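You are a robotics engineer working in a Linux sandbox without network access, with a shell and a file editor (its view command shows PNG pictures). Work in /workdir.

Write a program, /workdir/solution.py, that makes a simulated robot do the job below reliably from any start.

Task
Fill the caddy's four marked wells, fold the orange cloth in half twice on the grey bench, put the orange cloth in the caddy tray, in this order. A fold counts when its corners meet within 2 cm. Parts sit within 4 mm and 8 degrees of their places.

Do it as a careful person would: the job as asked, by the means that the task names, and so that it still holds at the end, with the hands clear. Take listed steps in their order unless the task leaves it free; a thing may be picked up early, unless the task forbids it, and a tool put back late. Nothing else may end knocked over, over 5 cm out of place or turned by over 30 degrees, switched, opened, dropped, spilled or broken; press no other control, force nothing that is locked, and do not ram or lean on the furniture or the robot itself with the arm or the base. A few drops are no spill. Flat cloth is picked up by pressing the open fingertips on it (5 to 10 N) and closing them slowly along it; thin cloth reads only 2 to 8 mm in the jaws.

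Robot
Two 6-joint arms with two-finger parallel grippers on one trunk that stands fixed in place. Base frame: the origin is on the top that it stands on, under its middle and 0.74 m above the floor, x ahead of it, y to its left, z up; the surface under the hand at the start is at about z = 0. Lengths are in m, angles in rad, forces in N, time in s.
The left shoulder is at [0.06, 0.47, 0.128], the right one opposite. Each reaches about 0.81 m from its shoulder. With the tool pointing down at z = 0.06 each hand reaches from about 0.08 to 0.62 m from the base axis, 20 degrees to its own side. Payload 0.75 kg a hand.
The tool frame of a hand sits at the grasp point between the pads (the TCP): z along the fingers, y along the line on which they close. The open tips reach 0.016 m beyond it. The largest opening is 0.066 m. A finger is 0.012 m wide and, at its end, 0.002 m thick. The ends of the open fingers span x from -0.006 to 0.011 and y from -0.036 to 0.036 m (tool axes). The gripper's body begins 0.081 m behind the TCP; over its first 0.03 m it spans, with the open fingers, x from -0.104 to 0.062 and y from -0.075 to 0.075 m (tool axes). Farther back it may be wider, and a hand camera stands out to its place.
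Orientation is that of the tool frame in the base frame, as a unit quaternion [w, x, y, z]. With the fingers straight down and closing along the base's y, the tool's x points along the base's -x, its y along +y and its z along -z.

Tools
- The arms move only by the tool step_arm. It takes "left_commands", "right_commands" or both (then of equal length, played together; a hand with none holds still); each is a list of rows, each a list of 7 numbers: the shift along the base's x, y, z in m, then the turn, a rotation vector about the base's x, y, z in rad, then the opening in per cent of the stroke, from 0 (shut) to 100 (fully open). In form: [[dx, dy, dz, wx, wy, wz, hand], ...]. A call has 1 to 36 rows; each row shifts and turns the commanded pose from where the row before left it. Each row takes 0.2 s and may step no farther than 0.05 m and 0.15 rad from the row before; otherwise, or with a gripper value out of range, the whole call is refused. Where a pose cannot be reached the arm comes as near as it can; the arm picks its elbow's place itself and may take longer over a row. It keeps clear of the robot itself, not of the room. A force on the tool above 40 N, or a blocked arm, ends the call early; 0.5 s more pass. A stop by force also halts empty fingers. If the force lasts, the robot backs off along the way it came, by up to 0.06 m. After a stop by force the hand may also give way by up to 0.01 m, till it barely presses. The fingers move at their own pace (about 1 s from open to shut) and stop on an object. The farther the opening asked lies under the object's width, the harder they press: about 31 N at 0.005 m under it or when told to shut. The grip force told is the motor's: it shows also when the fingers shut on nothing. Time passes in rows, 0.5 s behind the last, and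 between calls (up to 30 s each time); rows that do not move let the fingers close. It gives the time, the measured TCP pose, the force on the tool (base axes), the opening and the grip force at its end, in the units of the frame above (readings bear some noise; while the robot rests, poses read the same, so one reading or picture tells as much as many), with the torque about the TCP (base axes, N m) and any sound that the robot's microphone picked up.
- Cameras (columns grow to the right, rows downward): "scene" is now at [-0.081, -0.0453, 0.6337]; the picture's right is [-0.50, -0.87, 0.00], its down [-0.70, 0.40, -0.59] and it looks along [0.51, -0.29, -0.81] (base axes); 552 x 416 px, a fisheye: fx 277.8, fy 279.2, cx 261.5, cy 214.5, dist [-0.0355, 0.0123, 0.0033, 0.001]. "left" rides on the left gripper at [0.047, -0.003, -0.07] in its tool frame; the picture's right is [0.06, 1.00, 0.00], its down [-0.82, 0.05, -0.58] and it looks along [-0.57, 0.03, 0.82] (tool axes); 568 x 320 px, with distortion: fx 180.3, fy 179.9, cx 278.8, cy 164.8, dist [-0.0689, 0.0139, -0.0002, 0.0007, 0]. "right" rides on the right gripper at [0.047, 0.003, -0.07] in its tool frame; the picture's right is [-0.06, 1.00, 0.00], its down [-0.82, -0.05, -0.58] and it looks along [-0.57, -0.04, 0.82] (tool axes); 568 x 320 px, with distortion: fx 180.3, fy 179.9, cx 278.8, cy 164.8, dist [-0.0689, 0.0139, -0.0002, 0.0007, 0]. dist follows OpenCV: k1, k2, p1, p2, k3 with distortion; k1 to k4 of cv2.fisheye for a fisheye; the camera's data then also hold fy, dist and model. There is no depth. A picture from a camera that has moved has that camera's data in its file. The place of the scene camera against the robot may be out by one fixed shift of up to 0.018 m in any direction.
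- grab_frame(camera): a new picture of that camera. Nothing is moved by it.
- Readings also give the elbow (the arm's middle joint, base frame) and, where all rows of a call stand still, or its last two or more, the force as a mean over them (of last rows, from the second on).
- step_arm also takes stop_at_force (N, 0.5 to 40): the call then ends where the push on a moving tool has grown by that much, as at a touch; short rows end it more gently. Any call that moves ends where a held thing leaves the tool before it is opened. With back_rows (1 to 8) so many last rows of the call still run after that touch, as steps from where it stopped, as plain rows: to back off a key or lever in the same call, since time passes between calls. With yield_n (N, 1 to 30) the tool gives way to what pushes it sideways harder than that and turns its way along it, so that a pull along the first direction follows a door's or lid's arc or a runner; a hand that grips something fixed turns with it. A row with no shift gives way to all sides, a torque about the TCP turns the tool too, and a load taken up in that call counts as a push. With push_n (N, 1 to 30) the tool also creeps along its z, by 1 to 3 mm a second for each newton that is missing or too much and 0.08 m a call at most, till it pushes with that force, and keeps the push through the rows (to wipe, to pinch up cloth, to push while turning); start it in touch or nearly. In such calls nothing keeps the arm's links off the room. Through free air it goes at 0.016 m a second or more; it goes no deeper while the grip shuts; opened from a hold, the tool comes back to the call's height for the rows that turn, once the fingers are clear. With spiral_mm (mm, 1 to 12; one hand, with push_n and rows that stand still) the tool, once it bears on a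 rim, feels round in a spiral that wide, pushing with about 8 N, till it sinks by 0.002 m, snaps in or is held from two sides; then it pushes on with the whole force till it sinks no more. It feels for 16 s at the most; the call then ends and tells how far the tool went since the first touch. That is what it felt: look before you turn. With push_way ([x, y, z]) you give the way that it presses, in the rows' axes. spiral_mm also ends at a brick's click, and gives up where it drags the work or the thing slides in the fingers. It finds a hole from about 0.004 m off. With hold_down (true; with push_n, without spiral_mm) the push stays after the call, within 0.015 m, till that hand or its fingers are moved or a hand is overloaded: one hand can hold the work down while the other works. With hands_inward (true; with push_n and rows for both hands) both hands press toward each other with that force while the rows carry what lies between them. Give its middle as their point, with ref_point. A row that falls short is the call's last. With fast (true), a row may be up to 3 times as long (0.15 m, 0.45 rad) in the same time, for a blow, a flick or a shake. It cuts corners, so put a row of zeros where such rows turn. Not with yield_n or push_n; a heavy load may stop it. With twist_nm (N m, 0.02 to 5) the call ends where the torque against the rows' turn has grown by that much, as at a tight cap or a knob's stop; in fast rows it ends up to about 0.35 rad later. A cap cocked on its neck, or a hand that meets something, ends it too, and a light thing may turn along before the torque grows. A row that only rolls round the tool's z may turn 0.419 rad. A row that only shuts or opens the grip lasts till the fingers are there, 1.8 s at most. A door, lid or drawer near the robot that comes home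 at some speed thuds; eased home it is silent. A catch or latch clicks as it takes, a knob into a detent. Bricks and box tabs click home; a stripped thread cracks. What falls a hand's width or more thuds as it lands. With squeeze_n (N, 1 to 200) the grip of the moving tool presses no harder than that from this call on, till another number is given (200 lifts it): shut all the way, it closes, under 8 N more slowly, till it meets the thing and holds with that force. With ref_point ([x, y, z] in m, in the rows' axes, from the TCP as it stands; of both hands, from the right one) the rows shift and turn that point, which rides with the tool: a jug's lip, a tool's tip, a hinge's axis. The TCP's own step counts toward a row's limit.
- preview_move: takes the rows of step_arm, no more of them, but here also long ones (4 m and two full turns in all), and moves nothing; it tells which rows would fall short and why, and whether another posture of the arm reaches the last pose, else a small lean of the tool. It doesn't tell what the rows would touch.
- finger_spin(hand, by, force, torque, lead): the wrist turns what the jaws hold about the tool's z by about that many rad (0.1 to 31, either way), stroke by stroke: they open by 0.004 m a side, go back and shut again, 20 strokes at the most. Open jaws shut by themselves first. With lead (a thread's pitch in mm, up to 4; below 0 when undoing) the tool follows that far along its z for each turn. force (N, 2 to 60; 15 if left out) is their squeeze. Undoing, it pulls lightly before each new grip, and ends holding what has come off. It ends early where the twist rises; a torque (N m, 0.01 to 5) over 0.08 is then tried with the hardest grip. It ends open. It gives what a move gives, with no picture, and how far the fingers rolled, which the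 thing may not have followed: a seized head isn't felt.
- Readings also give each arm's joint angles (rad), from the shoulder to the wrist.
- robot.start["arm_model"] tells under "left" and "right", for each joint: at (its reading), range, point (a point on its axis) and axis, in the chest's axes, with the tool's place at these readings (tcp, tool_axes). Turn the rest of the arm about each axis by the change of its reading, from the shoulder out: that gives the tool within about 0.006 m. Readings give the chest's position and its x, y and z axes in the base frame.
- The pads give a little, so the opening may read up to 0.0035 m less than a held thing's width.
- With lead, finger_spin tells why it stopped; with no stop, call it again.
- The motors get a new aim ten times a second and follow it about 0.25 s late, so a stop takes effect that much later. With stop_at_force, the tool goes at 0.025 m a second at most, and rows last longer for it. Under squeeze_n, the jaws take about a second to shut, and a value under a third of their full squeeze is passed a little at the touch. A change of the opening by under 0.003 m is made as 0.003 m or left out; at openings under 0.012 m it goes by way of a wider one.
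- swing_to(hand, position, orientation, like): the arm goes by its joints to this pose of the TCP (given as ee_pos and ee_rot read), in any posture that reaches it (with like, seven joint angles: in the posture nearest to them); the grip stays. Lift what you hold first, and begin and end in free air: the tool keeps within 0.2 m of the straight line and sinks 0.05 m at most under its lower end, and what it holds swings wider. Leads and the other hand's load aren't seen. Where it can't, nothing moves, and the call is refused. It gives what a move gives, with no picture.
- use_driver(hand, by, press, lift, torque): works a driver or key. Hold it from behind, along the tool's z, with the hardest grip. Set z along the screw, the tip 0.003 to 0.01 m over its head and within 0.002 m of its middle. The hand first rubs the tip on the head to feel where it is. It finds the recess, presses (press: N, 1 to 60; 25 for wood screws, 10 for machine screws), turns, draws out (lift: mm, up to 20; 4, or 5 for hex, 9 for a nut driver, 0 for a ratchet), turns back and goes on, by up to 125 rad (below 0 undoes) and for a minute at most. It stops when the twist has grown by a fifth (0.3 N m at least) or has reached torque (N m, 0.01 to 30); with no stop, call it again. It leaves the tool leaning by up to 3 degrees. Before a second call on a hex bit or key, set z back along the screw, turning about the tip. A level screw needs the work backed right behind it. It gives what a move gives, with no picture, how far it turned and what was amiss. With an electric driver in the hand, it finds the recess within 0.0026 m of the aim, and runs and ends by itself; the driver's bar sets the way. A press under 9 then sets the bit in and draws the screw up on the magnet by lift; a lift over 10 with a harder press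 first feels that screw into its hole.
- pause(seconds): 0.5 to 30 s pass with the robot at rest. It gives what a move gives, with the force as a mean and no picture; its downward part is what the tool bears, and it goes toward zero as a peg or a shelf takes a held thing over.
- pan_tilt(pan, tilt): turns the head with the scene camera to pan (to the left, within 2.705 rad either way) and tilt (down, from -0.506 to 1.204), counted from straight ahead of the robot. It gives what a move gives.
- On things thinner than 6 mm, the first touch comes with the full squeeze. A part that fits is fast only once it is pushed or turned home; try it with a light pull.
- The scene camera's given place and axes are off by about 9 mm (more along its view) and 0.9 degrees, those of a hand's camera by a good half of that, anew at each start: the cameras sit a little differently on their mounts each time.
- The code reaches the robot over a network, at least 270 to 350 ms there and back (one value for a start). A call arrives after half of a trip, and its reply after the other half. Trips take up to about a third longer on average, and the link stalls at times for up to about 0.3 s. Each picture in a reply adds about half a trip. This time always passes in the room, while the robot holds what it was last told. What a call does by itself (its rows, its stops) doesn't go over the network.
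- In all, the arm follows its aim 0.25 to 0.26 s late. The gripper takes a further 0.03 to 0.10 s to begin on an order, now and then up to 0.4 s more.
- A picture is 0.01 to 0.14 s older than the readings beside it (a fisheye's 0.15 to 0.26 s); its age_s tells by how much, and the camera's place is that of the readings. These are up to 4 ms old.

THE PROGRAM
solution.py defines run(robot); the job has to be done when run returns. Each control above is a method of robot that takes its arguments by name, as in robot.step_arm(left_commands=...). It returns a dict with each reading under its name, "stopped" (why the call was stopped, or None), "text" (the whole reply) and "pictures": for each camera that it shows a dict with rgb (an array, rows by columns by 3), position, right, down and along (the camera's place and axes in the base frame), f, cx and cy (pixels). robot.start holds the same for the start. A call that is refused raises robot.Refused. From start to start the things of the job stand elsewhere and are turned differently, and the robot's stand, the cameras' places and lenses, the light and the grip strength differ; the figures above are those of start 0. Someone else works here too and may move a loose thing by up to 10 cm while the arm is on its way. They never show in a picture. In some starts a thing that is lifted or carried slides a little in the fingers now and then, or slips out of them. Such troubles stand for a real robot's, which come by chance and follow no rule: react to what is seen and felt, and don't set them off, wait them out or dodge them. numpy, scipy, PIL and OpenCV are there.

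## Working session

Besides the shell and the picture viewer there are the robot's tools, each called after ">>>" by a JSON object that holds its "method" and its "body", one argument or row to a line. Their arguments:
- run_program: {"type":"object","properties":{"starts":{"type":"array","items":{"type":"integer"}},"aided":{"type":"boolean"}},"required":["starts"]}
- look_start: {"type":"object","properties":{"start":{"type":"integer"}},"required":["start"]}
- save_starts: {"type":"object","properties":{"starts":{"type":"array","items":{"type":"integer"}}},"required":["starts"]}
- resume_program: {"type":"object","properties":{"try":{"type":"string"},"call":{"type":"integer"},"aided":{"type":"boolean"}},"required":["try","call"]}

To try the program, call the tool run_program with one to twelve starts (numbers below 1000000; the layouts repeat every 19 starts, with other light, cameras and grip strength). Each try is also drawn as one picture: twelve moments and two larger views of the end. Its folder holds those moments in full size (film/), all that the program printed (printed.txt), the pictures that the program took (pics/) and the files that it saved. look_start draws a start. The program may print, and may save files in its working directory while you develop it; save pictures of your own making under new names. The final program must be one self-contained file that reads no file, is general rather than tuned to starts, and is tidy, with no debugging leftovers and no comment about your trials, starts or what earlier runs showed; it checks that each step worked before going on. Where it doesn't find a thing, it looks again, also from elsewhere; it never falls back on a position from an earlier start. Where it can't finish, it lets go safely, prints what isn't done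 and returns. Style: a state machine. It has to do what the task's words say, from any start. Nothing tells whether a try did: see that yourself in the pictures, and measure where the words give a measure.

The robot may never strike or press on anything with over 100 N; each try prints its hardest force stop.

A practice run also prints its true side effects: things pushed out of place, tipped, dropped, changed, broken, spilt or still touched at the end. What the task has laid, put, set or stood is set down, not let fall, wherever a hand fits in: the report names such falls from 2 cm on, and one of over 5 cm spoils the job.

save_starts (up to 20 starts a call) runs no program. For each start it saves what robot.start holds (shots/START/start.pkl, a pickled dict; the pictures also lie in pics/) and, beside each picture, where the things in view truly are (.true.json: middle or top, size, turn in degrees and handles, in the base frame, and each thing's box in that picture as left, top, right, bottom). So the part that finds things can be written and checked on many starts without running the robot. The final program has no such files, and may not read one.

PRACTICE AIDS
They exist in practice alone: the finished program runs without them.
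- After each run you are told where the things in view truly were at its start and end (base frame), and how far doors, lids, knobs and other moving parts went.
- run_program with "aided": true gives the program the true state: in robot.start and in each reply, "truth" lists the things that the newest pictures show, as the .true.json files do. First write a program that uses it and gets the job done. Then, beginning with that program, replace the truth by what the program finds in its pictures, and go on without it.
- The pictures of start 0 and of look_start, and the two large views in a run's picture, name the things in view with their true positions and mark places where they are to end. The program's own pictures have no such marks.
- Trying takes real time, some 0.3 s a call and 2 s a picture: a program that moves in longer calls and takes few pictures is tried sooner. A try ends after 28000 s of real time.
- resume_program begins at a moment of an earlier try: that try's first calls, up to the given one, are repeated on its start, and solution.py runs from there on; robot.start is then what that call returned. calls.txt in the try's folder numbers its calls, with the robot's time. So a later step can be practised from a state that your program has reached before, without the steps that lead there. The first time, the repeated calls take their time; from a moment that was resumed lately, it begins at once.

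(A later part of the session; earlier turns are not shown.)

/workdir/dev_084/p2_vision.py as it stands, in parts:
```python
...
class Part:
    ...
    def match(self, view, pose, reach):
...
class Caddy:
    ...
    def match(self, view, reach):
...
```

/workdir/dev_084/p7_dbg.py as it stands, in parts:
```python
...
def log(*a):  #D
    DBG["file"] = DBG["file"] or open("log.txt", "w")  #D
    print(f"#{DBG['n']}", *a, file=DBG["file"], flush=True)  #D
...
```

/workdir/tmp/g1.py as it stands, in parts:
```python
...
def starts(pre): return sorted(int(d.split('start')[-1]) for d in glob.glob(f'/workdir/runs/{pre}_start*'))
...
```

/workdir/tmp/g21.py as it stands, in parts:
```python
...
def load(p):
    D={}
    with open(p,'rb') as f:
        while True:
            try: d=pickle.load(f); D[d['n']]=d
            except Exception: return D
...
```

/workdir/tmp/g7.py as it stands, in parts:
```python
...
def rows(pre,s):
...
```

```bash
cd /workdir/tmp; cat g7.py; python g7.py 084 2>&1 | cut -c1-220 | head -150
```

```text
# fold-1 story with fingertips
import sys,re,numpy as np
from g1 import starts,f
def rows(pre,s):
    out=[]
    for l in open(f'/workdir/runs/{pre}_start{s}/log.txt'):
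        n=int(l.split()[0][1:]) if re.match(r'#\d+ ',l) else None
        if n is None: continue
        if re.match(r'#\d+ T ',l):
            c=np.array([[int(v) for v in g.split()] for g in re.findall(r'\[([-\d ]+)\]',l.split('meet')[0])],float); out.append(dict(tag=l.split()[2],c=c,n=n,l=l))
        elif re.match(r'#\d+   tips',l):
            t=np.array([[float(v) for v in g.split(',')] for g in re.findall(r'array\(\[(.*?)\]\)',l)[:2]])*1000
            out[-1]['tips']=t; out[-1]['extra']=l.split(')] ')[-1].strip() if ')] ' in l else ''
        elif re.match(r'#\d+ (PINCH|LOWER|AIM|MISS|SETBACK|VARIANT|== STATE|HOLD)',l): out.append(dict(tag=l.split()[1] if '==' not in l else 'S:'+l.split()[3],c=None,n=n,l=l))
    return out
if __name__=='__main__':
  pre=sys.argv[1]
  for s in sys.argv[2:] or starts(pre):
    L=rows(pre,s)
    for i in [i for i,x in enumerate(L) if x['tag']=='FOLD1']:
        j=max(k for k in range(i) if L[k]['tag']=='hang'); c=L[j]['c']; o=np.argsort(-c[:,2]); up=sorted(o[:2],key=lambda k:-c[k,1]); c=L[i]['c']; lo=sorted(o[2:],key=lambda k:-c[k,1])
        left=(c[lo[0]]-c[lo[1]])*[1,1,0]; left/=np.linalg.norm(left); sg=-np.sign(c[lo,0].mean()-365); along=np.cross(left,[0,0,1])*sg; R=np.array([along,left,[0,0,1]])
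        p=max(k for k in range(j) if L[k]['tag']=='PINCH'); ins=re.findall(r'float64\((.*?)\)',L[p]['l'])
        print('--',s,'sense',int(sg),'PINCH',L[p]['l'].split()[2],[round(1000*float(x)) for x in ins[:2]],ins[2:],'yaw',round(np.degrees(np.arctan2(-left[0],left[1]))))
        k=max(k for k in range(i) if L[k]['tag']=='short'); c0=L[k]['c']
        for x in L[k:i+2]:
            if x['c'] is not None and x['tag'] in('short','high','down','opened','free','ironed','low','FOLD1','FOLD1p'):
                c=x['c']; t=x.get('tips')
                print('  %3d %-6s'%(x['n'],x['tag']),'up-lo',f(R@(c[up[0]]-c[lo[0]])),f(R@(c[up[1]]-c[lo[1]])),'lo moved',f(R@(c[lo[0]]-c0[lo[0]])),f(R@(c[lo[1]]-c0[lo[1]])), ('tip-lo '+f(R@(t[0]-c[lo[0]]))+f(R@(t[1]-c[lo[1]]))) if t is not None and x['tag']!='opened' else '')
            elif x['tag'] in('AIM','MISS'): print('      ',re.sub(r'array|\s+',' ',x['l'].split(' ',1)[1]))
            elif x['tag']=='LOWER': print('       LOWER',x['l'].split()[2],re.findall(r'float64\((\d\.\d+)\)',x['l']),[re.sub(r'\s+','',g) for g in re.findall(r'\(\d, array\((\[.*?\])',x['l'])])
-- 40 sense 1 PINCH 214 [24, 26] ['0.5', '0.8'] yaw 5
  218 short  up-lo (140 -33  98) (149 -19  84) lo moved (  0   0   0) (  0   0   0) tip-lo (145 -55  95)(154  -1  90)
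       AIM [303. 92. 0.] 180 
       LOWER 1 [] ['[-9,-4,4]', '[9,8,1]']
       AIM [288. 105. 0.] 176 
  221 high   up-lo ( 81 -19  65) ( 71  -6  63) lo moved (  0   0   0) (  0   1   0) tip-lo ( 86 -41  65)( 76  11  65)
       AIM [288. 105. 0.] 176 
       LOWER 1 [] ['[-7,-3,4]', '[7,4,1]']
       AIM [289. 107. 0.] 177 
  224 high   up-lo ( 47 -10  31) ( 37   2  32) lo moved ( -4   1   0) (  1   1   0) tip-lo ( 52 -35  33)( 43  19  34)
       AIM [289. 107. 0.] 177 
       LOWER 1 [] ['[-5,1,4]', '[3,2,1]']
       AIM [288. 106. 0.] 179 
  229 down   up-lo ( 37  -3   5) ( 15   7  14) lo moved (-18   6   0) (  3   3   0) tip-lo ( 38 -35  12)( 20  22  18)
  231 free   up-lo ( 29  -1  -1) (  7   7   2) lo moved (-20   6   0) (  3   3   0) 
  236 opened up-lo ( 27  -1  -1) (  0   9   9) lo moved (-15   5   0) (  9   1   0) 
  238 ironed up-lo ( 25  -4   1) (  1   9   9) lo moved (-20   9  -1) (  6   3   0) 
  238 FOLD1  up-lo ( 25  -4   1) (  1   9   9) lo moved (-20   9  -1) (  6   3   0) 
-- 41 sense 1 PINCH 228 [21, 22] ['0.86', '0.75'] yaw -5
  215 short  up-lo (153   6 100) (154  33 108) lo moved (  0   0   0) (  0   0   0) tip-lo (154 -10  97)(157  37  91)
       AIM [304. 133. 0.] 180 
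       LOWER 1 [] ['[3,8,2]', '[24,-3,6]']
       AIM [271. 129. 0.] 175 
  218 high   up-lo ( 74 -16  69) ( 56  24  80) lo moved (  5  -1  -1) ( -6  -1   0) tip-lo ( 73 -32  66)( 64  18  55)
       AIM [271. 129. 0.] 175 
       LOWER 1 [] ['[0,2,1]', '[7,6,6]']
       AIM [280. 127. 0.] 175 
  221 high   up-lo ( 46 -14  38) ( 29  27  57) lo moved (  5  -1   0) ( -7  -2   0) tip-lo ( 47 -30  35)( 42  19  31)
       AIM [280. 127. 0.] 175 
       LOWER 1 [] ['[-1,1,2]', '[1,12,6]']
       AIM [284. 124. 0.] 176 
  226 down   up-lo ( 18 -17  14) (  3  31  34) lo moved (  6  -1   0) (-13  -1   0) tip-lo ( 24 -32  14)( 30  18   9)
  228 free   up-lo (  5 -17   1) (  9   3   9) lo moved (  5   0   0) (-13  -1   0) 
  233 opened up-lo ( 11 -17   1) (  8   2   7) lo moved ( 10  -1   0) ( -7  -2   0) 
  235 ironed up-lo ( 12 -17   2) (  8   3   5) lo moved (  5  -1  -1) (-13  -5  -1) 
  235 FOLD1  up-lo ( 12 -17   2) (  8   3   5) lo moved (  5  -1  -1) (-13  -5  -1) 
-- 45 sense 1 PINCH 194 [24, 27] ['0.59', '0.54'] yaw -3
  254 short  up-lo (119 -26  99) (138  -1 107) lo moved (  0   0   0) (  0   0   0) tip-lo (133 -41  94)(142  27 107)
       AIM [299. 140. 0.] 180 
       LOWER 1 [] ['[-3,5,6]', '[-4,6,1]']
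       AIM [304. 149. 0.] 176 
  257 high   up-lo ( 73 -23  62) ( 80  -4  66) lo moved ( -5   1   0) (  1   1   0) tip-lo ( 87 -39  62)( 84  24  60)
       AIM [304. 149. 0.] 176 
       LOWER 1 [] ['[-2,4,6]', '[-2,2,1]']
       AIM [300. 153. 0.] 177 
  260 high   up-lo ( 43 -16  29) ( 41   0  35) lo moved ( -9   2   0) (  2   2   0) tip-lo ( 56 -35  32)( 44  29  30)
       AIM [300. 153. 0.] 177 
       LOWER 1 [] ['[1,7,6]', '[-2,-1,1]']
       AIM [297. 154. 0.] 179 
  265 down   up-lo ( 23 -13   5) ( 22  -6  19) lo moved (-13   5   0) ( -3   7   0) tip-lo ( 26 -38  11)( 26  25  17)
  267 free   up-lo ( 25 -24  -4) ( 14 -11   6) lo moved (-14   2   0) ( -7   4   0) 
  273 opened up-lo ( 26 -33  -4) ( 15 -11   7) lo moved ( -9   3   0) ( -5   5   0) 
  275 ironed up-lo ( 27 -33  -3) ( 15 -10   7) lo moved (-13   3  -1) ( -9   0   0) 
  275 FOLD1  up-lo ( 27 -33  -3) ( 15 -10   7) lo moved (-13   3  -1) ( -9   0   0) 
-- 47 sense 1 PINCH 218 [25, 23] ['0.72', '0.77'] yaw -8
  341 short  up-lo (121  22 119) (133  31  89) lo moved (  0   0   0) (  0   0   0) tip-lo (122  14  97)(131  54  84)
       AIM [302. 124. 0.] 180 
       LOWER 0 [] ['[12,-22,1]', '[0,-7,6]']
       AIM [304. 121. 0.] 180 
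  344 high   up-lo ( 68  10  88) ( 76  21  69) lo moved (  0  -1   0) (  0   0   0) tip-lo ( 72   2  66)( 76  42  60)
       AIM [304. 121. 0.] 180 
       LOWER 0 [] ['[12,-20,1]', '[1,-4,6]']
       AIM [303. 119. 0.] 180 
  347 high   up-lo ( 28   5  57) ( 44  14  38) lo moved (  1  -2   0) ( -3  -2   0) tip-lo ( 37  -3  36)( 45  37  32)
       AIM [303. 119. 0.] 180 
       LOWER 0 [] ['[12,-15,1]', '[1,-6,6]']
       AIM [302. 116. 0.] 179 
  352 down   up-lo ( -7   1  28) ( 30  10  16) lo moved (  4  -5   0) (-16  -7  -1) tip-lo (  9  -9  14)( 33  37  15)
  354 free   up-lo (-11   3  14) ( 20   7   3) lo moved (  1  -4   0) (-20  -7  -2) 
  359 opened up-lo (-21  -3   7) ( 21   1  -2) lo moved (  5  -3   0) (-16  -7  -2) 
  361 ironed up-lo (-21   1  11) ( 17  -2  -1) lo moved (  0  -7   0) (-22 -12  -2) 
  361 FOLD1  up-lo (-21   1  11) ( 17  -2  -1) lo moved (  0  -7   0) (-22 -12  -2) 
-- 48 sense 1 PINCH 222 [23, 18] ['0.79', '0.68'] yaw -2
  320 short  up-lo ( 93  58  76) ( 52  67  61) lo moved (  0   0   0) (  0   0   0) tip-lo ( 96  35  77)( 61  63 101)
       AIM [302. 157. 0.] 180 
       LOWER 1 [] ['[14,-6,22]', '[17,10,9]']
       AIM [344. 108. 0.] -174 
  323 high   up-lo ( 48  11  42) ( 80  31  24) lo moved ( 18   0   1) (-24 -12   2) tip-lo ( 54  -9  42)( 88  34  61)
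       AIM [344. 108. 0.] -174 
       LOWER 1 [] ['[12,-2,23]', '[1,-3,11]']
       AIM [350. 106. 0.] -180 
  326 high   up-lo ( 31   6  14) ( 62  26 -13) lo moved ( 19  -7   1) (-25 -12   6) tip-lo ( 35 -12  13)( 45  21   7)
       AIM [350. 106. 0.] -180 
       LOWER 1 [] ['[4,-6,23]', '[-9,-4,15]']
       AIM [359. 105. 0.] -180 
  331 down   up-lo ( 12  -1  -5) ( 49  25  -2) lo moved ( 15  -6  -5) (-21 -14   3) tip-lo ( 24 -16  -2)( 40  28  34)
  333 free   up-lo ( -1  -5   2) ( 54  22  -5) lo moved ( 12  -5 -21) (-27 -15  -2) 
  338 opened up-lo (  1  -4   2) ( 53  22  -9) lo moved ( 17  -4 -21) (-22 -16   2) 
  340 ironed up-lo (  2  -5   2) ( 56  25  -5) lo moved ( 11  -2 -21) (-29 -20  -2) 
  340 FOLD1  up-lo (  2  -5   2) ( 56  25  -5) lo moved ( 11  -2 -21) (-29 -20  -2) 
-- 49 sense 1 PINCH 223 [23, 26] ['0.57', '0.7'] yaw 5
  390 short  up-lo (125 -37  90) (124 -36  82) lo moved (  0   0   0) (  0   0   0) tip-lo (131 -56  90)(129 -17  89)
       AIM [303. 121. 0.] 180 
       LOWER 0 [] ['[11,3,8]', '[33,21,1]']
       AIM [287. 136. 0.] 176 
  393 high   up-lo ( 63 -24  59) ( 44 -16  72) lo moved ( -1   0  -1) (  0   0   0) tip-lo ( 68 -43  60)( 51   1  72)
       AIM [287. 136. 0.] 176 
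       LOWER 0 [] ['[4,-1,7]', '[19,23,1]']
       AIM [297. 137. 0.] 178 
  396 high   up-lo ( 39 -19  30) ( 22 -13  31) lo moved ( -4   1  -1) (  0   0   0) tip-lo ( 44 -36  31)( 31   3  31)
       AIM [297. 137. 0.] 178 
       LOWER 0 [] ['[3,-3,7]', '[12,24,1]']
       AIM [299. 137. 0.] 180 
  401 down   up-lo ( 20 -21   4) (  0  -6  16) lo moved (-13   3  -1) (  0   1   0) tip-lo ( 27 -34   9)( 12   9  18)
  403 free   up-lo ( 15 -22  -5) (-11  -5   0) lo moved (-12   5  -1) (  0  -1   0) 
  408 opened up-lo ( 19 -15  -3) (-10  -6   1) lo moved ( -8   3  -2) (  4  -1   0) 
  410 ironed up-lo ( 18 -14  -3) (-11  -6   1) lo moved (-13   4  -3) (  3  -1   0) 
  410 FOLD1  up-lo ( 18 -14  -3) (-11  -6   1) lo moved (-13   4  -3) (  3  -1   0) 
-- 50 sense 1 PINCH 220 [18, 30] ['0.92', '0.91'] yaw 2
  272 short  up-lo (161  -4  97) (150   6  98) lo moved (  0   0   0) (  0   0   0) tip-lo (152 -17  99)(151  24  92)
       AIM [301. 166. 0.] 180 
       LOWER 1 [] ['[-10,-28,1]', '[19,-13,12]']
       AIM [283. 179. 0.] 175 
  275 high   up-lo (100   7  67) ( 65  22  62) lo moved (  0   0   0) (  0   0   0) tip-lo ( 91  -9  68)( 67  37  47)
       AIM [283. 179. 0.] 175 
       LOWER 1 [] ['[-7,-21,1]', '[11,-5,12]']
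       AIM [286. 171. 0.] 177 
  278 high   up-lo ( 62  11  34) ( 37  25  39) lo moved (  0   0   0) ( -1  -1   0) tip-lo ( 54  -9  36)( 41  37  21)
       AIM [286. 171. 0.] 177 
       LOWER 1 [] ['[-3,-7,1]', '[7,-1,12]']
       AIM [285. 162. 0.] 178 
  282 down   up-lo ( 33  17  13) (  9  23  25) lo moved (  0   0   0) ( -3  -1   0) tip-lo ( 25 -16  16)( 19  31   6)
  284 free   up-lo ( 11  18  19) (-21  20   2) lo moved ( -5   0   0) ( -3  -1   0) 
  289 opened up-lo (  2  19  12) (-23  21   3) lo moved ( -1   2   0) (  1  -2  -1) 
  291 ironed up-lo (  1  19   9) (-25  19   1) lo moved ( -7   4   0) ( -1  -2   0) 
  291 FOLD1  up-lo (  1  19   9) (-25  19   1) lo moved ( -7   4   0) ( -1  -2   0) 
-- 51 sense 1 PINCH 216 [23, 25] ['0.93', '0.67'] yaw 0
  267 short  up-lo (158   8  96) (155  11  92) lo moved (  0   0   0) (  0   0   0) tip-lo (151 -14  96)(147  38  94)
       AIM [300. 126. 0.] 180 
       LOWER 1 [] ['[2,-11,4]', '[12,-9,3]']
       AIM [281. 125. 0.] 179 
  270 high   up-lo ( 88   4  67) ( 76   7  73) lo moved (  0   0   0) (  0   0  -1) tip-lo ( 82 -18  66)( 68  33  65)
       AIM [281. 125. 0.] 179 
       LOWER 1 [] ['[-1,-7,4]', '[5,3,2]']
       AIM [287. 117. 0.] 180 
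  273 high   up-lo ( 55   0  33) ( 50   6  45) lo moved (  0   0   1) (  0   0  -1) tip-lo ( 50 -22  31)( 43  29  35)
       AIM [287. 117. 0.] 180 
       LOWER 1 [] ['[-2,-4,5]', '[1,5,2]']
       AIM [289. 114. 0.] -180 
  278 down   up-lo ( 28  -4  14) ( 30   9  30) lo moved (  0  -1   2) ( -6  -1  -1) tip-lo ( 25 -26  10)( 28  28  18)
  280 free   up-lo ( 12  -2  13) (  7   3  16) lo moved ( -1   0   3) ( -6  -1   0) 
  285 opened up-lo ( -4   0   4) ( -1   2   3) lo moved (  3   2   0) ( -4  -1  -2) 
  287 ironed up-lo ( -2   1   8) (  0   2   7) lo moved ( -3  -1   0) ( -9  -5  -1) 
  287 FOLD1  up-lo ( -2   1   8) (  0   2   7) lo moved ( -3  -1   0) ( -9  -5  -1) 
-- 52 sense 1 PINCH 215 [23, 26] ['0.7', '0.84'] yaw 14
  257 short  up-lo (122 -77  91) (154 -75 101) lo moved (  0   0   0) (  0   0   0) tip-lo (117 -96  91)(158 -60 110)
       AIM [303. 165. 0.] 180 
       LOWER 1 [] ['[10,7,5]', '[-20,-11,1]']
       AIM [293. 209. 0.] 180 
  260 high   up-lo (100 -34  64) ( 86 -11  60) lo moved (-33  13   0) ( 17  -2   0) tip-lo ( 96 -53  64)( 90   3  65)
```

```bash
cd /workdir/tmp; cat > g22.py <<'E'
# features of the asymmetry at each stage of fold 1, in the lower half's frame
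import sys,re,numpy as np
from g1 import starts
from g7 import rows
out=[]
for pre in sys.argv[1:]:
  for s in starts(pre):
    L=rows(pre,s)
    for i in [i for i,x in enumerate(L) if x['tag']=='FOLD1']:
        j=max(k for k in range(i) if L[k]['tag']=='hang'); c=L[j]['c']; o=np.argsort(-c[:,2]); up=sorted(o[:2],key=lambda k:-c[k,1]); c=L[i]['c']; lo=sorted(o[2:],key=lambda k:-c[k,1])
        k=max(k for k in range(i) if L[k]['tag']=='short')
        st=[x for x in L[k:i+1] if x['tag'] in('short','high','down','FOLD1') and x['c'] is not None]
        if len(st)!=5: continue
        aims=[float(x['l'].split()[-1]) for x in L[k:i] if x['tag']=='AIM']
        r=[]
        for x in st:
            c=x['c']; left=(c[lo[0]]-c[lo[1]])*[1,1,0]; w=np.linalg.norm(left); left/=w; R=np.array([np.cross(left,[0,0,1]),left,[0,0,1]])
            t=x.get('tips'); d=np.array([R@(c[up[n]]-c[lo[n]]) for n in(0,1)]); dt=np.array([R@(t[n]-c[lo[n]]) for n in(0,1)]) if t is not None else d
            r.append([np.degrees(np.arctan2(-left[0],left[1])),w,d[:,0].mean(),d[0,0]-d[1,0],d[:,1].mean(),d[0,2]-d[1,2],dt[0,0]-dt[1,0],dt[:,1].mean(),(t[0,2]-t[1,2]) if t is not None else 0])
        out.append((pre,s,np.array(r),[(a%360)-180 for a in aims]))
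import pickle; pickle.dump(out,open('g22.pkl','wb'))
print('        | per stage: yaw_lo, corners d_along d_lat, tips d_along d_lat dz')
for pre,s,r,a in sorted(out,key=lambda o:o[2][-1,3]):
    print(pre,'%3s'%s,'w%3d'%r[0,1],' | '.join('%3d c%4d%4d t%4d%4d%4d'%tuple(x[[0,3,4,6,7,8]]) for x in r[:3]),'| F %3d m%4d d%4d l%4d'%tuple(r[4,[0,2,3,4]]),[int(v) for v in a[1::2]])
A=np.array([o[2] for o in out]); print(np.round(np.median(A,0),1))
E
python g22.py 079 080 081 082 083 084
```

```text
Traceback (most recent call last):
  File "/workdir/tmp/g22.py", line 14, in <module>
    aims=[float(x['l'].split()[-1]) for x in L[k:i] if x['tag']=='AIM']
          ~~~~~^^^^^^^^^^^^^^^^^^^^
ValueError: could not convert string to float: ']'
```

```bash
cd /workdir/tmp; python g22.py 081 082 083 084 2>&1 | tail -60
```

```text
        | per stage: yaw_lo, corners d_along d_lat, tips d_along d_lat dz
082   2 w273   0 c   1   9 t   7  -3  -2 |  -1 c  -6   4 t   0  -9   4 |  -3 c -14   6 t  -3  -8   0 | F  -4 m  26 d -60 l  -8 [-1, -2, -3]
084  48 w260   7 c  39  50 t  30  36 -10 |  -1 c -32  21 t -34  12  -6 |  -2 c -31  16 t  -9   4  14 | F  -1 m  29 d -54 l   9 [6, 0, 0]
084  47 w260  -2 c -12  15 t -11  23   8 |  -2 c  -8   9 t  -7  15   0 |  -3 c -16   6 t -11  14   0 | F  -7 m  -1 d -38 l   0 [0, 0, -1]
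082   6 w271   1 c  13   3 t  11   8   9 |   0 c  -9  -3 t -10   0   0 |  -3 c -18  -5 t -19  -1  -1 | F  -5 m   8 d -23 l  -8 [2, 1, 1]
083   0 w272  -2 c -13 -18 t  -8  -9   0 |   0 c  -6 -16 t   0  -6   1 |   1 c  -9 -13 t   0  -3   0 | F   3 m   6 d -22 l  -5 [0, 1, 1]
082  17 w263   5 c  31  -8 t  24  -6  -8 |   5 c   1 -16 t  -3 -13   3 |   5 c   0 -14 t  -5  -9   7 | F   4 m   8 d  -8 l -10 [7, 8, 8]
083   6 w269   0 c   6  -2 t   1   3   2 |   0 c  13   4 t   0   8   1 |   0 c  16  -3 t   2   0   0 | F  -1 m   4 d  -5 l  -1 [-1, 0, 0]
083   1 w255   2 c  13  32 t  12  19   2 |   0 c   9  26 t   6  10   0 |  -2 c   6  23 t  -1   5   0 | F  -7 m  -2 d  -3 l   2 [-1, -1, -1]
084  51 w273   1 c   2   5 t   2   8   2 |   1 c  11   3 t  12   5   2 |   1 c   4   2 t   6   2  -1 | F   0 m  -1 d  -1 l   1 [-1, 0, 0]
081  11 w273   0 c  -2   7 t   0   5   6 |  -1 c   2   2 t   2   0   0 |  -1 c   2   1 t  -2   0   0 | F  -2 m  13 d  -1 l   2 [-2]
083   5 w274   1 c  18  12 t   5  10   9 |  -2 c  17   4 t   5   1  -2 |  -4 c  17   3 t   2  -1   0 | F  -8 m   1 d   0 l   1 [-3, -5, -5]
082   7 w274   2 c  17  -1 t  13   0   4 |   2 c   6  -9 t   1  -9   2 |   2 c   6  -7 t   0  -7  -2 | F   0 m   9 d   1 l   0 [1, 2, 2]
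082   3 w276   1 c   8  -6 t   5 -10   4 |   1 c  16  -5 t  19 -12   0 |   1 c   0  -2 t   7  -9   0 | F   2 m  -1 d   3 l   2 [-2, 0, 2]
084  55 w267   0 c  -1 -11 t   1  -5  -7 |   1 c  -4 -15 t  -1  -9   8 |   3 c   0 -11 t   1  -5   5 | F   2 m  -4 d   3 l  -1 [2, 3, 3]
084  41 w275   0 c  -2   9 t  -6   3   1 |  -3 c  16   2 t   7  -8   5 |  -3 c  16   5 t   4  -6   0 | F  -4 m  10 d   4 l  -7 [-5, -5, -4]
083   8 w271   6 c  27  18 t  27   9   3 |   2 c -11  10 t  -7   1   1 |   0 c -15  10 t -12   1   1 | F  -4 m  13 d   4 l   5 [4, 3, 0]
084  56 w245   4 c  30 -35 t  16 -27   3 |   4 c  36 -23 t  20 -17   0 |   4 c  23 -15 t  10  -7   1 | F   0 m  19 d   6 l  -8 [-1, 1, 3]
083  15 w259   4 c  17 -13 t  16  -9   0 |   4 c  15 -11 t  14  -8   1 |   4 c  14 -10 t  14  -8   1 | F   2 m  12 d   7 l  -2 [0, 1, 1]
082  16 w274  -5 c -31 -24 t -18 -25   7 |   5 c  13  -7 t  21  -9  -7 |   8 c  26  -7 t  28 -11  13 | F  12 m   7 d   7 l  -2 [0, 2, 9]
082  13 w272   0 c   4 -12 t   6  -6  10 |   0 c   6  -3 t  10   2   0 |   0 c   4  -4 t   8   1  -1 | F   2 m   0 d   7 l  -2 [-2, -1, 0]
083   4 w271   0 c   1   9 t   0   8   6 |  -1 c   1   5 t  -2   0   1 |  -3 c   6   5 t  -3  -1   0 | F  -8 m  13 d   7 l  -1 [-1, -2, -3]
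082  14 w272  -1 c -12 -13 t  -7  -6  -9 |  -1 c  28 -13 t  26  -6  -2 |  -1 c  16 -11 t   7  -6  15 | F   0 m   7 d   8 l  -9 [-8, -3, -2]
082   1 w274   0 c   2  -1 t   3   0   4 |   0 c  18  -4 t  18  -3  -1 |   0 c  12   0 t  11  -1   3 | F  -1 m   7 d   8 l   8 [-4, -2, 0]
081   5 w271  10 c  44   2 t  41  -1   0 |  14 c  24   2 t  25  -4   4 |  17 c  19   3 t  16  -8   8 | F  16 m  27 d  11 l  12 [14]
084  45 w274  -4 c -19 -11 t  -8  -4  -8 |  -2 c  -7 -14 t   3  -8   7 |  -1 c   1  -8 t   9  -4   6 | F  -3 m  20 d  12 l -21 [-4, -3, -1]
081   8 w254   3 c  22   0 t  20 -11  10 |   4 c  32   8 t  27  -2   2 |   5 c   7   9 t   2  -2   5 | F   6 m  30 d  13 l  10 [4]
083  18 w270   0 c  -7  -3 t  -2 -10   1 |   0 c -11   7 t  -4   0   2 |   0 c -11   6 t  -2   0   0 | F   2 m   5 d  14 l  15 [2, 1, 1]
081  10 w264  -3 c  -4 -24 t -13 -17   0 |   5 c  52 -11 t  40  -4  -7 |  12 c  36 -11 t  38   0  -4 | F  10 m  27 d  16 l  -7 [3]
084  52 w272  -6 c -29 -21 t -25 -24 -14 |   4 c  17  -6 t  15  -8   3 |   9 c  29  -1 t  25  -4   2 | F  14 m  15 d  18 l   3 [0, 3, 9]
083  12 w272   0 c  -4 -12 t  -1  -4  -7 |   0 c  21  -3 t  28   3   9 |   1 c   6   1 t  17   6   7 | F   5 m   0 d  19 l   5 [-7, -4, -1]
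081   0 w271  -4 c -18 -13 t -15 -14   3 |   1 c  11  -3 t  11  -3   4 |   5 c   9   0 t  10   0   1 | F   9 m  23 d  19 l   3 [3]
083   2 w272  -4 c -21 -16 t -19 -18   2 |  -4 c   9  -6 t   8  -8   2 |  -4 c   9  -3 t   7  -7   1 | F  -2 m  -7 d  21 l   7 [-6, -6, -5]
082  10 w255   6 c  35 -12 t  25 -10   2 |   6 c  11 -13 t   7  -7  -3 |   6 c  13 -14 t  13  -6   6 | F   9 m   9 d  22 l -11 [4, 3, 3]
083  11 w253   4 c  19 -18 t  18 -21   6 |   4 c  21 -18 t  19 -22   1 |   4 c  11 -14 t  12 -17   2 | F   3 m -20 d  23 l -14 [-1, 1, 1]
084  40 w273   0 c  -7 -11 t  -3 -12   8 |   0 c  11  -5 t  14  -6   3 |   0 c  10   0 t  13  -4   1 | F   4 m  12 d  23 l   2 [-4, -3, -1]
084  50 w265   0 c  10   4 t   2   6  -3 |   0 c  35  16 t  24  15  10 |   0 c  25  19 t  14  15   3 | F   1 m -12 d  26 l  18 [-5, -3, -2]
084  49 w258   1 c   1 -28 t   5 -28   8 |   1 c  19 -16 t  19 -17  -5 |   1 c  16 -14 t  14 -14   6 | F   4 m   3 d  28 l -10 [-4, -2, 0]
082   4 w236  14 c  75 -18 t  60 -19   2 |  14 c  49 -26 t  37 -28   1 |  14 c  44 -22 t  30 -25   0 | F  14 m  -3 d  30 l -16 [6, 8, 8]
081  18 w273   1 c   2  -9 t   6  -8   0 |   5 c  10  -3 t  13  -2   0 |   9 c   9  -2 t  10  -1   6 | F   9 m  30 d  37 l   4 [7]
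082   9 w274  -4 c -24  -6 t -14  -9   4 |  -3 c   0   2 t   5  -1  -8 |   0 c  18   1 t  19  -2   8 | F   8 m  24 d  41 l  10 [-4, -4, -1]
081   3 w256  13 c  61 -32 t  58 -23   8 |  16 c  13  -6 t  13   1 -14 |  16 c  11   0 t   7   3  23 | F  16 m   2 d  43 l   3 [16]
081  15 w261   2 c  10 -17 t   8 -20   0 |   9 c  41  -3 t  42  -6   4 |  17 c  34   0 t  40  -5   5 | F  20 m  25 d  51 l  12 [7]
083  16 w238  -4 c -23 -55 t -14 -56   6 |   4 c  12 -37 t  18 -39   1 |  10 c  50 -16 t  51 -19  -9 | F  12 m -26 d  54 l   3 [0, -2, 6]
081   1 w270   0 c   6  -7 t   3  -5  -6 |   2 c  31  -1 t  30   0  15 |   4 c  19   4 t  17   0   2 | F   4 m   9 d  56 l  24 [0]
081  12 w275   0 c   8  -8 t   0  -4   2 |   4 c  43   9 t  35   8 -11 |   6 c  44  14 t  42   7   5 | F   8 m   0 d  66 l  18 [-4]
084  54 w270  -5 c -15 -26 t -20 -30   3 |   5 c  31 -16 t  17 -19  -5 |  10 c  58  -9 t  38 -12   0 | F  13 m  15 d  90 l  -4 [0, 2, 9]
[[  0.5 271.2 141.2   2.9  -9.    6.    3.4  -6.4   2.8]
 [  1.4 271.2  79.9  12.6  -3.8  -1.5  13.2  -4.7   1.3]
 [  1.5 272.   45.5  11.   -1.2  -0.5   9.2  -3.1   1.4]
 [  3.6 272.5  24.   10.1  -0.3  -8.    8.1  -3.5  -2.1]
 [  2.7 276.2   8.5   9.7   1.4  -2.    9.7   1.4   0. ]]
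```

```bash
cd /workdir/tmp; cat > g23.py <<'E'
import pickle,numpy as np
out=pickle.load(open('g22.pkl','rb'))
out=[o for o in out if abs(o[2][4,3])<95 and (o[0],o[1]) not in (('082',2),('082','2'),('084','48'),('084',48))]
A=np.array([o[2] for o in out]); y=A[:,4,3]
def fit(name,X,y):
    X=np.c_[X,np.ones(len(y))]; w=np.ones(len(y))
    for _ in range(10):
        b=np.linalg.lstsq(X*w[:,None],y*w,rcond=None)[0]; r=y-X@b; w=1/np.sqrt(1+(r/12)**2)
    print(name,np.round(b,2),'rms',r.std().round(1),'mad',np.median(np.abs(r)).round(1))
print(len(y),y.std(),np.median(np.abs(y)))
fit('short t along, lat, dz',A[:,0,[6,7,8]],y)
fit('short c along, lat, dz',A[:,0,[3,4,5]],y)
fit('high t along, lat, dz',A[:,1,[6,7,8]],y)
fit('high c along, lat, dz',A[:,1,[3,4,5]],y)
fit('low t along, lat, dz',A[:,2,[6,7,8]],y)
fit('low c along, lat, dz',A[:,2,[3,4,5]],y)
fit('short along lat + high t along lat',np.c_[A[:,0,[6,7]],A[:,1,[6,7]]],y)
fit('high t along on short along, lat',A[:,0,[6,7]],A[:,1,6])
fit('yaw moved on short along, lat',A[:,0,[6,7]],A[:,3,0]-A[:,0,0])
print('mean error'); y=A[:,4,2]
fit('mean on short',A[:,0,[2]],y); fit('mean on high',A[:,1,[2]],y); fit('mean on low',A[:,2,[2]],y); print(np.median(y),y.std())
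fit('lat err on high', A[:,1,[3,4]],A[:,4,4]); print(A[:,4,4].std())
for o in out:
    if len(o[3])==3: pass
E=np.array([[o[3][1+2*k]-o[2][k,0] for k in range(3)] for o in out if len(o[3])==6]); print('aim yaw - true yaw',np.median(E,0),E.std(0),len(E))
E
python g23.py; grep -h "LOWER" ../runs/08[234]_start*/log.txt | head -3
```

```text
44 23.695261518297453 15.239201668209274
short t along, lat, dz [ 0.14 -0.85 -0.04  5.54] rms 19.2 mad 6.0
short c along, lat, dz [ 0.14 -0.7  -0.14  7.69] rms 20.8 mad 6.7
high t along, lat, dz [ 0.67 -0.34  0.81 -1.71] rms 20.6 mad 9.2
high c along, lat, dz [ 0.36 -0.23  0.06  5.18] rms 20.9 mad 10.7
low t along, lat, dz [ 1.23  0.14  0.92 -0.54] rms 14.9 mad 8.1
low c along, lat, dz [1.08 0.28 0.31 0.98] rms 15.2 mad 11.2
short along lat + high t along lat [ 0.13 -1.05  0.31  0.51  3.59] rms 17.3 mad 8.0
high t along on short along, lat [ 0.16 -0.4   7.91] rms 11.7 mad 7.6
yaw moved on short along, lat [-0.16 -0.38  0.51] rms 4.8 mad 3.0
mean error
mean on short [-0.    8.05] rms 12.5 mad 7.6
mean on high [  0.34 -19.53] rms 11.4 mad 7.1
mean on low [  0.72 -23.89] rms 10.1 mad 6.8
7.987388912576854 12.464589236562405
lat err on high [0.15 0.59 1.16] rms 7.7 mad 5.3
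9.622644308939037
aim yaw - true yaw [-2.19472384 -1.64609775 -0.61660388] [3.76738077 2.26265371 2.07460419] 34
#196 LOWER 1 [(array([0.2946, 0.2466, 0.    ]), (3, array([-14, -11,   2]))), (array([ 0.2743, -0.0355,  0.    ]), (2, array([11, -2,  6])))]
#199 LOWER 1 [(array([0.2893, 0.2426, 0.    ]), (3, array([-8, -7,  2]))), (array([ 0.2805, -0.0379,  0.    ]), (2, array([3, 0, 6])))]
#202 LOWER 1 [(array([0.2829, 0.2343, 0.    ]), (3, array([-2,  2,  2]))), (array([ 0.284 , -0.0417,  0.    ]), (2, array([-2,  4,  6])))]
```

```bash
cd /workdir/tmp; cat > g24.py <<'E'
import sys,re,numpy as np
from g1 import starts
R=[]
for pre in sys.argv[1:]:
  for s in starts(pre):
    used={};vis={};state=None;cur=[];fold=0
    for l in open(f'/workdir/runs/{pre}_start{s}/log.txt'):
        m=re.match(r'#\d+ corner (\w+) .*vis (\S+) used (\S+)',l)
        if m: vis[m[1]]=float(m[2]); used[m[1]]=float(m[3])
        if '== STATE' in l: state=l.split()[3]; 
        if '== STATE lay_half' in l: cur=[]; fold=1
        if '== STATE raise_strip' in l: cur=[]; fold=2
        if ' LOWER ' in l:
            e=[[int(v) for v in g.split(',')] for g in re.findall(r'\(\d, array\(\[(.*?)\]\)',l)]
            cur.append(e)
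            if len(cur)==3: R.append((pre,s,fold,dict(vis),dict(used),np.array(cur)))
for fold in(1,2):
  Q=[r for r in R if r[2]==fold]
  for r in Q:
    if fold==1: print(r[0],r[1],'L vis %5.1f used %5.1f'%(r[3]['left'],r[4]['left']),r[5][:,0,0],r[5][:,0,1],'| R vis %5.1f used %5.1f'%(r[3]['right'],r[4]['right']),r[5][:,1,0],r[5][:,1,1])
  for n,h in enumerate(('left','right')):
    u=np.array([r[4][h] for r in Q]); E=np.array([r[5][:,n] for r in Q])
    print(fold,h,'used',u.mean().round(1),u.std().round(1),'median err x',np.median(E[:,:,0],0),'mad',np.median(np.abs(E[:,:,0]-np.median(E[:,:,0],0)),0),'y',np.median(E[:,:,1],0),'mad',np.median(np.abs(E[:,:,1]-np.median(E[:,:,1],0)),0))
    for k in range(3):
        y=E[:,k,0]-(E[:,2,0] if k<2 else 0); ok=np.abs(y)<40; b=np.polyfit(u[ok],y[ok],1); print('   ',k,b.round(2),np.corrcoef(u[ok],y[ok])[0,1].round(2),y[ok].std().round(1),(y[ok]-np.polyval(b,u[ok])).std().round(1))
E
python g24.py 082 083 084
```

```text
082 1 L vis   2.0 used   1.9 [-14  -8  -2] [-11  -7   2] | R vis   0.9 used   0.9 [11  3 -2] [-2  0  4]
082 2 L vis   0.1 used  -0.0 [-5 -3 -1] [-4  0  5] | R vis  -0.5 used  -0.5 [3 2 0] [6 5 4]
082 3 L vis  -0.6 used  -0.7 [ 4  0 -1] [10  3  1] | R vis   5.9 used   5.8 [23  7 -1] [-3  7 13]
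082 4 L vis   2.0 used   2.0 [-10  -2   3] [-4  4 10] | R vis  -0.8 used   0.1 [22 19 24] [42 45 49]
082 6 L vis   0.5 used   0.5 [0 3 3] [-14  -6  -1] | R vis   3.3 used   3.2 [ -2  -3 -17] [5 4 2]
082 7 L vis   2.3 used   1.9 [-10  -4   0] [3 5 8] | R vis  -1.1 used  -1.1 [-3 -2 -2] [3 2 2]
082 9 L vis   2.3 used   2.3 [-2 -4 -4] [-9 -7 -5] | R vis  -2.4 used  -2.3 [-3  0  1] [-1 -5 -9]
082 10 L vis  -2.7 used  -2.5 [12  5  0] [ -8  -8 -12] | R vis   0.4 used   0.3 [20 20 14] [13  8  8]
082 13 L vis   0.9 used   0.7 [ 0 -2 -2] [-10  -7  -5] | R vis   0.3 used   0.4 [13  5  0] [2 4 6]
082 14 L vis  -2.0 used  -1.9 [ 5 -2 -1] [6 2 0] | R vis   3.3 used   3.3 [30  8  1] [-23  -4   4]
082 16 L vis  -1.0 used  -0.9 [2 0 3] [9 5 5] | R vis   5.0 used   4.9 [-22  14   3] [-14  -6   5]
082 17 L vis  -3.1 used  -2.8 [8 5 3] [ 8  3 -1] | R vis  -1.9 used  -1.9 [ 3 -5 -8] [21 14 12]
083 0 L vis   0.1 used   0.1 [4 1 0] [-1 -3 -2] | R vis  -2.0 used  -1.9 [-8 -2  0] [ 4 -1 -3]
083 1 L vis   1.8 used   1.8 [-12  -4   3] [-17  -9  -1] | R vis   2.1 used   1.9 [ 6  2 -2] [-5  0  3]
083 2 L vis   3.2 used   2.9 [-1 -3 -1] [0 0 4] | R vis   1.7 used   1.7 [8 6 2] [8 4 3]
083 4 L vis   2.1 used   2.1 [-7 -1  2] [-3  3  8] | R vis   1.2 used   1.2 [-2 -1 -2] [1 6 6]
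083 5 L vis   1.1 used   1.0 [-1  0 -1] [1 1 1] | R vis   4.7 used   0.0 [21  8  3] [-6 -3  2]
083 6 L vis   1.1 used   1.1 [-6 -3 -2] [-13  -8  -3] | R vis  -1.2 used  -1.3 [-4 -3 -3] [-7  3 -1]
083 8 L vis  -0.9 used  -0.8 [-4  0  0] [-4 -1  3] | R vis   3.1 used   3.0 [ 7 -1 -3] [-2  5  6]
083 11 L vis  -1.9 used  -1.4 [4 2 1] [ 5  0 -2] | R vis   1.8 used   1.9 [29 14 13] [21 22 25]
083 12 L vis  -3.9 used  -3.8 [-12 -12  -6] [-24 -18  -6] | R vis   2.2 used   2.3 [19 10  4] [-7 -3  2]
083 15 L vis   3.1 used   2.8 [-9 -7 -5] [-11  -6   0] | R vis  -1.9 used  -1.5 [ 9 10 10] [ 9 11 12]
083 16 L vis  -0.6 used  -0.7 [6 0 1] [20  6  4] | R vis   4.5 used   4.6 [-12  31  20] [30  7 22]
083 18 L vis   0.6 used   0.5 [-3 -2 -1] [5 4 5] | R vis   1.5 used   1.4 [-6 -2  0] [ 3  2 -1]
083 18 L vis   4.4 used   3.8 [0 2 1] [-1  0  1] | R vis  -3.5 used  -3.3 [-9 -5 -1] [-1 -2 -5]
084 40 L vis   3.4 used   3.1 [-9 -7 -5] [-4 -3  1] | R vis   1.8 used   1.9 [9 7 3] [8 4 2]
084 41 L vis  -0.6 used  -0.6 [ 3  0 -1] [8 2 1] | R vis   3.8 used   3.7 [24  7  1] [-3  6 12]
084 45 L vis   2.2 used   2.0 [-3 -2  1] [5 4 7] | R vis  -1.0 used  -1.0 [-4 -2 -2] [ 6  2 -1]
084 47 L vis   1.7 used   1.9 [12 12 12] [-22 -20 -15] | R vis  -3.0 used  -2.8 [0 1 1] [-7 -4 -6]
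084 48 L vis  -2.5 used  -2.4 [14 12  4] [-6 -2 -6] | R vis   2.1 used   2.1 [17  1 -9] [10 -3 -4]
084 49 L vis  -2.5 used  -2.3 [11  4  3] [ 3 -1 -3] | R vis   1.7 used   1.5 [33 19 12] [21 23 24]
084 50 L vis  -3.5 used  -3.7 [-10  -7  -3] [-28 -21  -7] | R vis   2.7 used   2.8 [19 11  7] [-13  -5  -1]
084 51 L vis  -1.8 used  -1.5 [ 2 -1 -2] [-11  -7  -4] | R vis   3.1 used   3.0 [12  5  1] [-9  3  5]
084 52 L vis  -2.6 used  -2.7 [10  4  0] [7 3 0] | R vis   3.2 used   3.2 [-20  12   3] [-11 -10   2]
084 54 L vis  -0.7 used  -0.7 [ 2 -2 -1] [9 2 1] | R vis   4.5 used   4.4 [-25  16   8] [-7 -5  8]
084 55 L vis  -3.2 used  -3.0 [7 4 0] [ 7  3 -2] | R vis  -2.6 used  -1.7 [ 1 -1  1] [15  9  7]
084 56 L vis  -0.6 used  -0.6 [-5 -2  0] [5 5 7] | R vis  -2.0 used  -1.9 [18 12  5] [19 17 15]
1 left used -0.0 2.1 median err x [ 0. -1.  0.] mad [5. 2. 1.] y [-1.  0.  0.] mad [8. 4. 3.]
    0 [-1.67 -0.51] -0.53 6.5 5.5
    1 [-0.58 -0.69] -0.39 3.1 2.8
    2 [0.04 0.03] 0.03 3.1 3.1
1 right used 1.0 2.3 median err x [7. 5. 1.] mad [11.  6.  3.] y [2. 3. 4.] mad [8. 5. 4.]
    0 [0.14 3.96] 0.02 14.8 14.8
    1 [1.32 2.36] 0.71 4.4 3.1
    2 [0.29 1.99] 0.09 7.5 7.4
2 left used 0.5 2.2 median err x [-3. -2. -2.] mad [6. 4. 4.] y [-8. -1. -1.] mad [9. 3. 4.]
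    0 [-2.06 -0.61] -0.56 8.1 6.7
    1 [-1.16  0.21] -0.55 4.7 3.9
    2 [ 1.53 -1.29] 0.61 5.5 4.4
2 right used 0.5 2.0 median err x [-19. -24. -25.] mad [ 7.  8. 10.] y [124. 123. 120.] mad [14.  9.  9.]
    0 [1.63 3.81] 0.29 11.8 11.3
    1 [-0.01  1.13] -0.0 9.6 9.6
    2 [ -2.81 -18.04] -0.53 10.9 9.3
```

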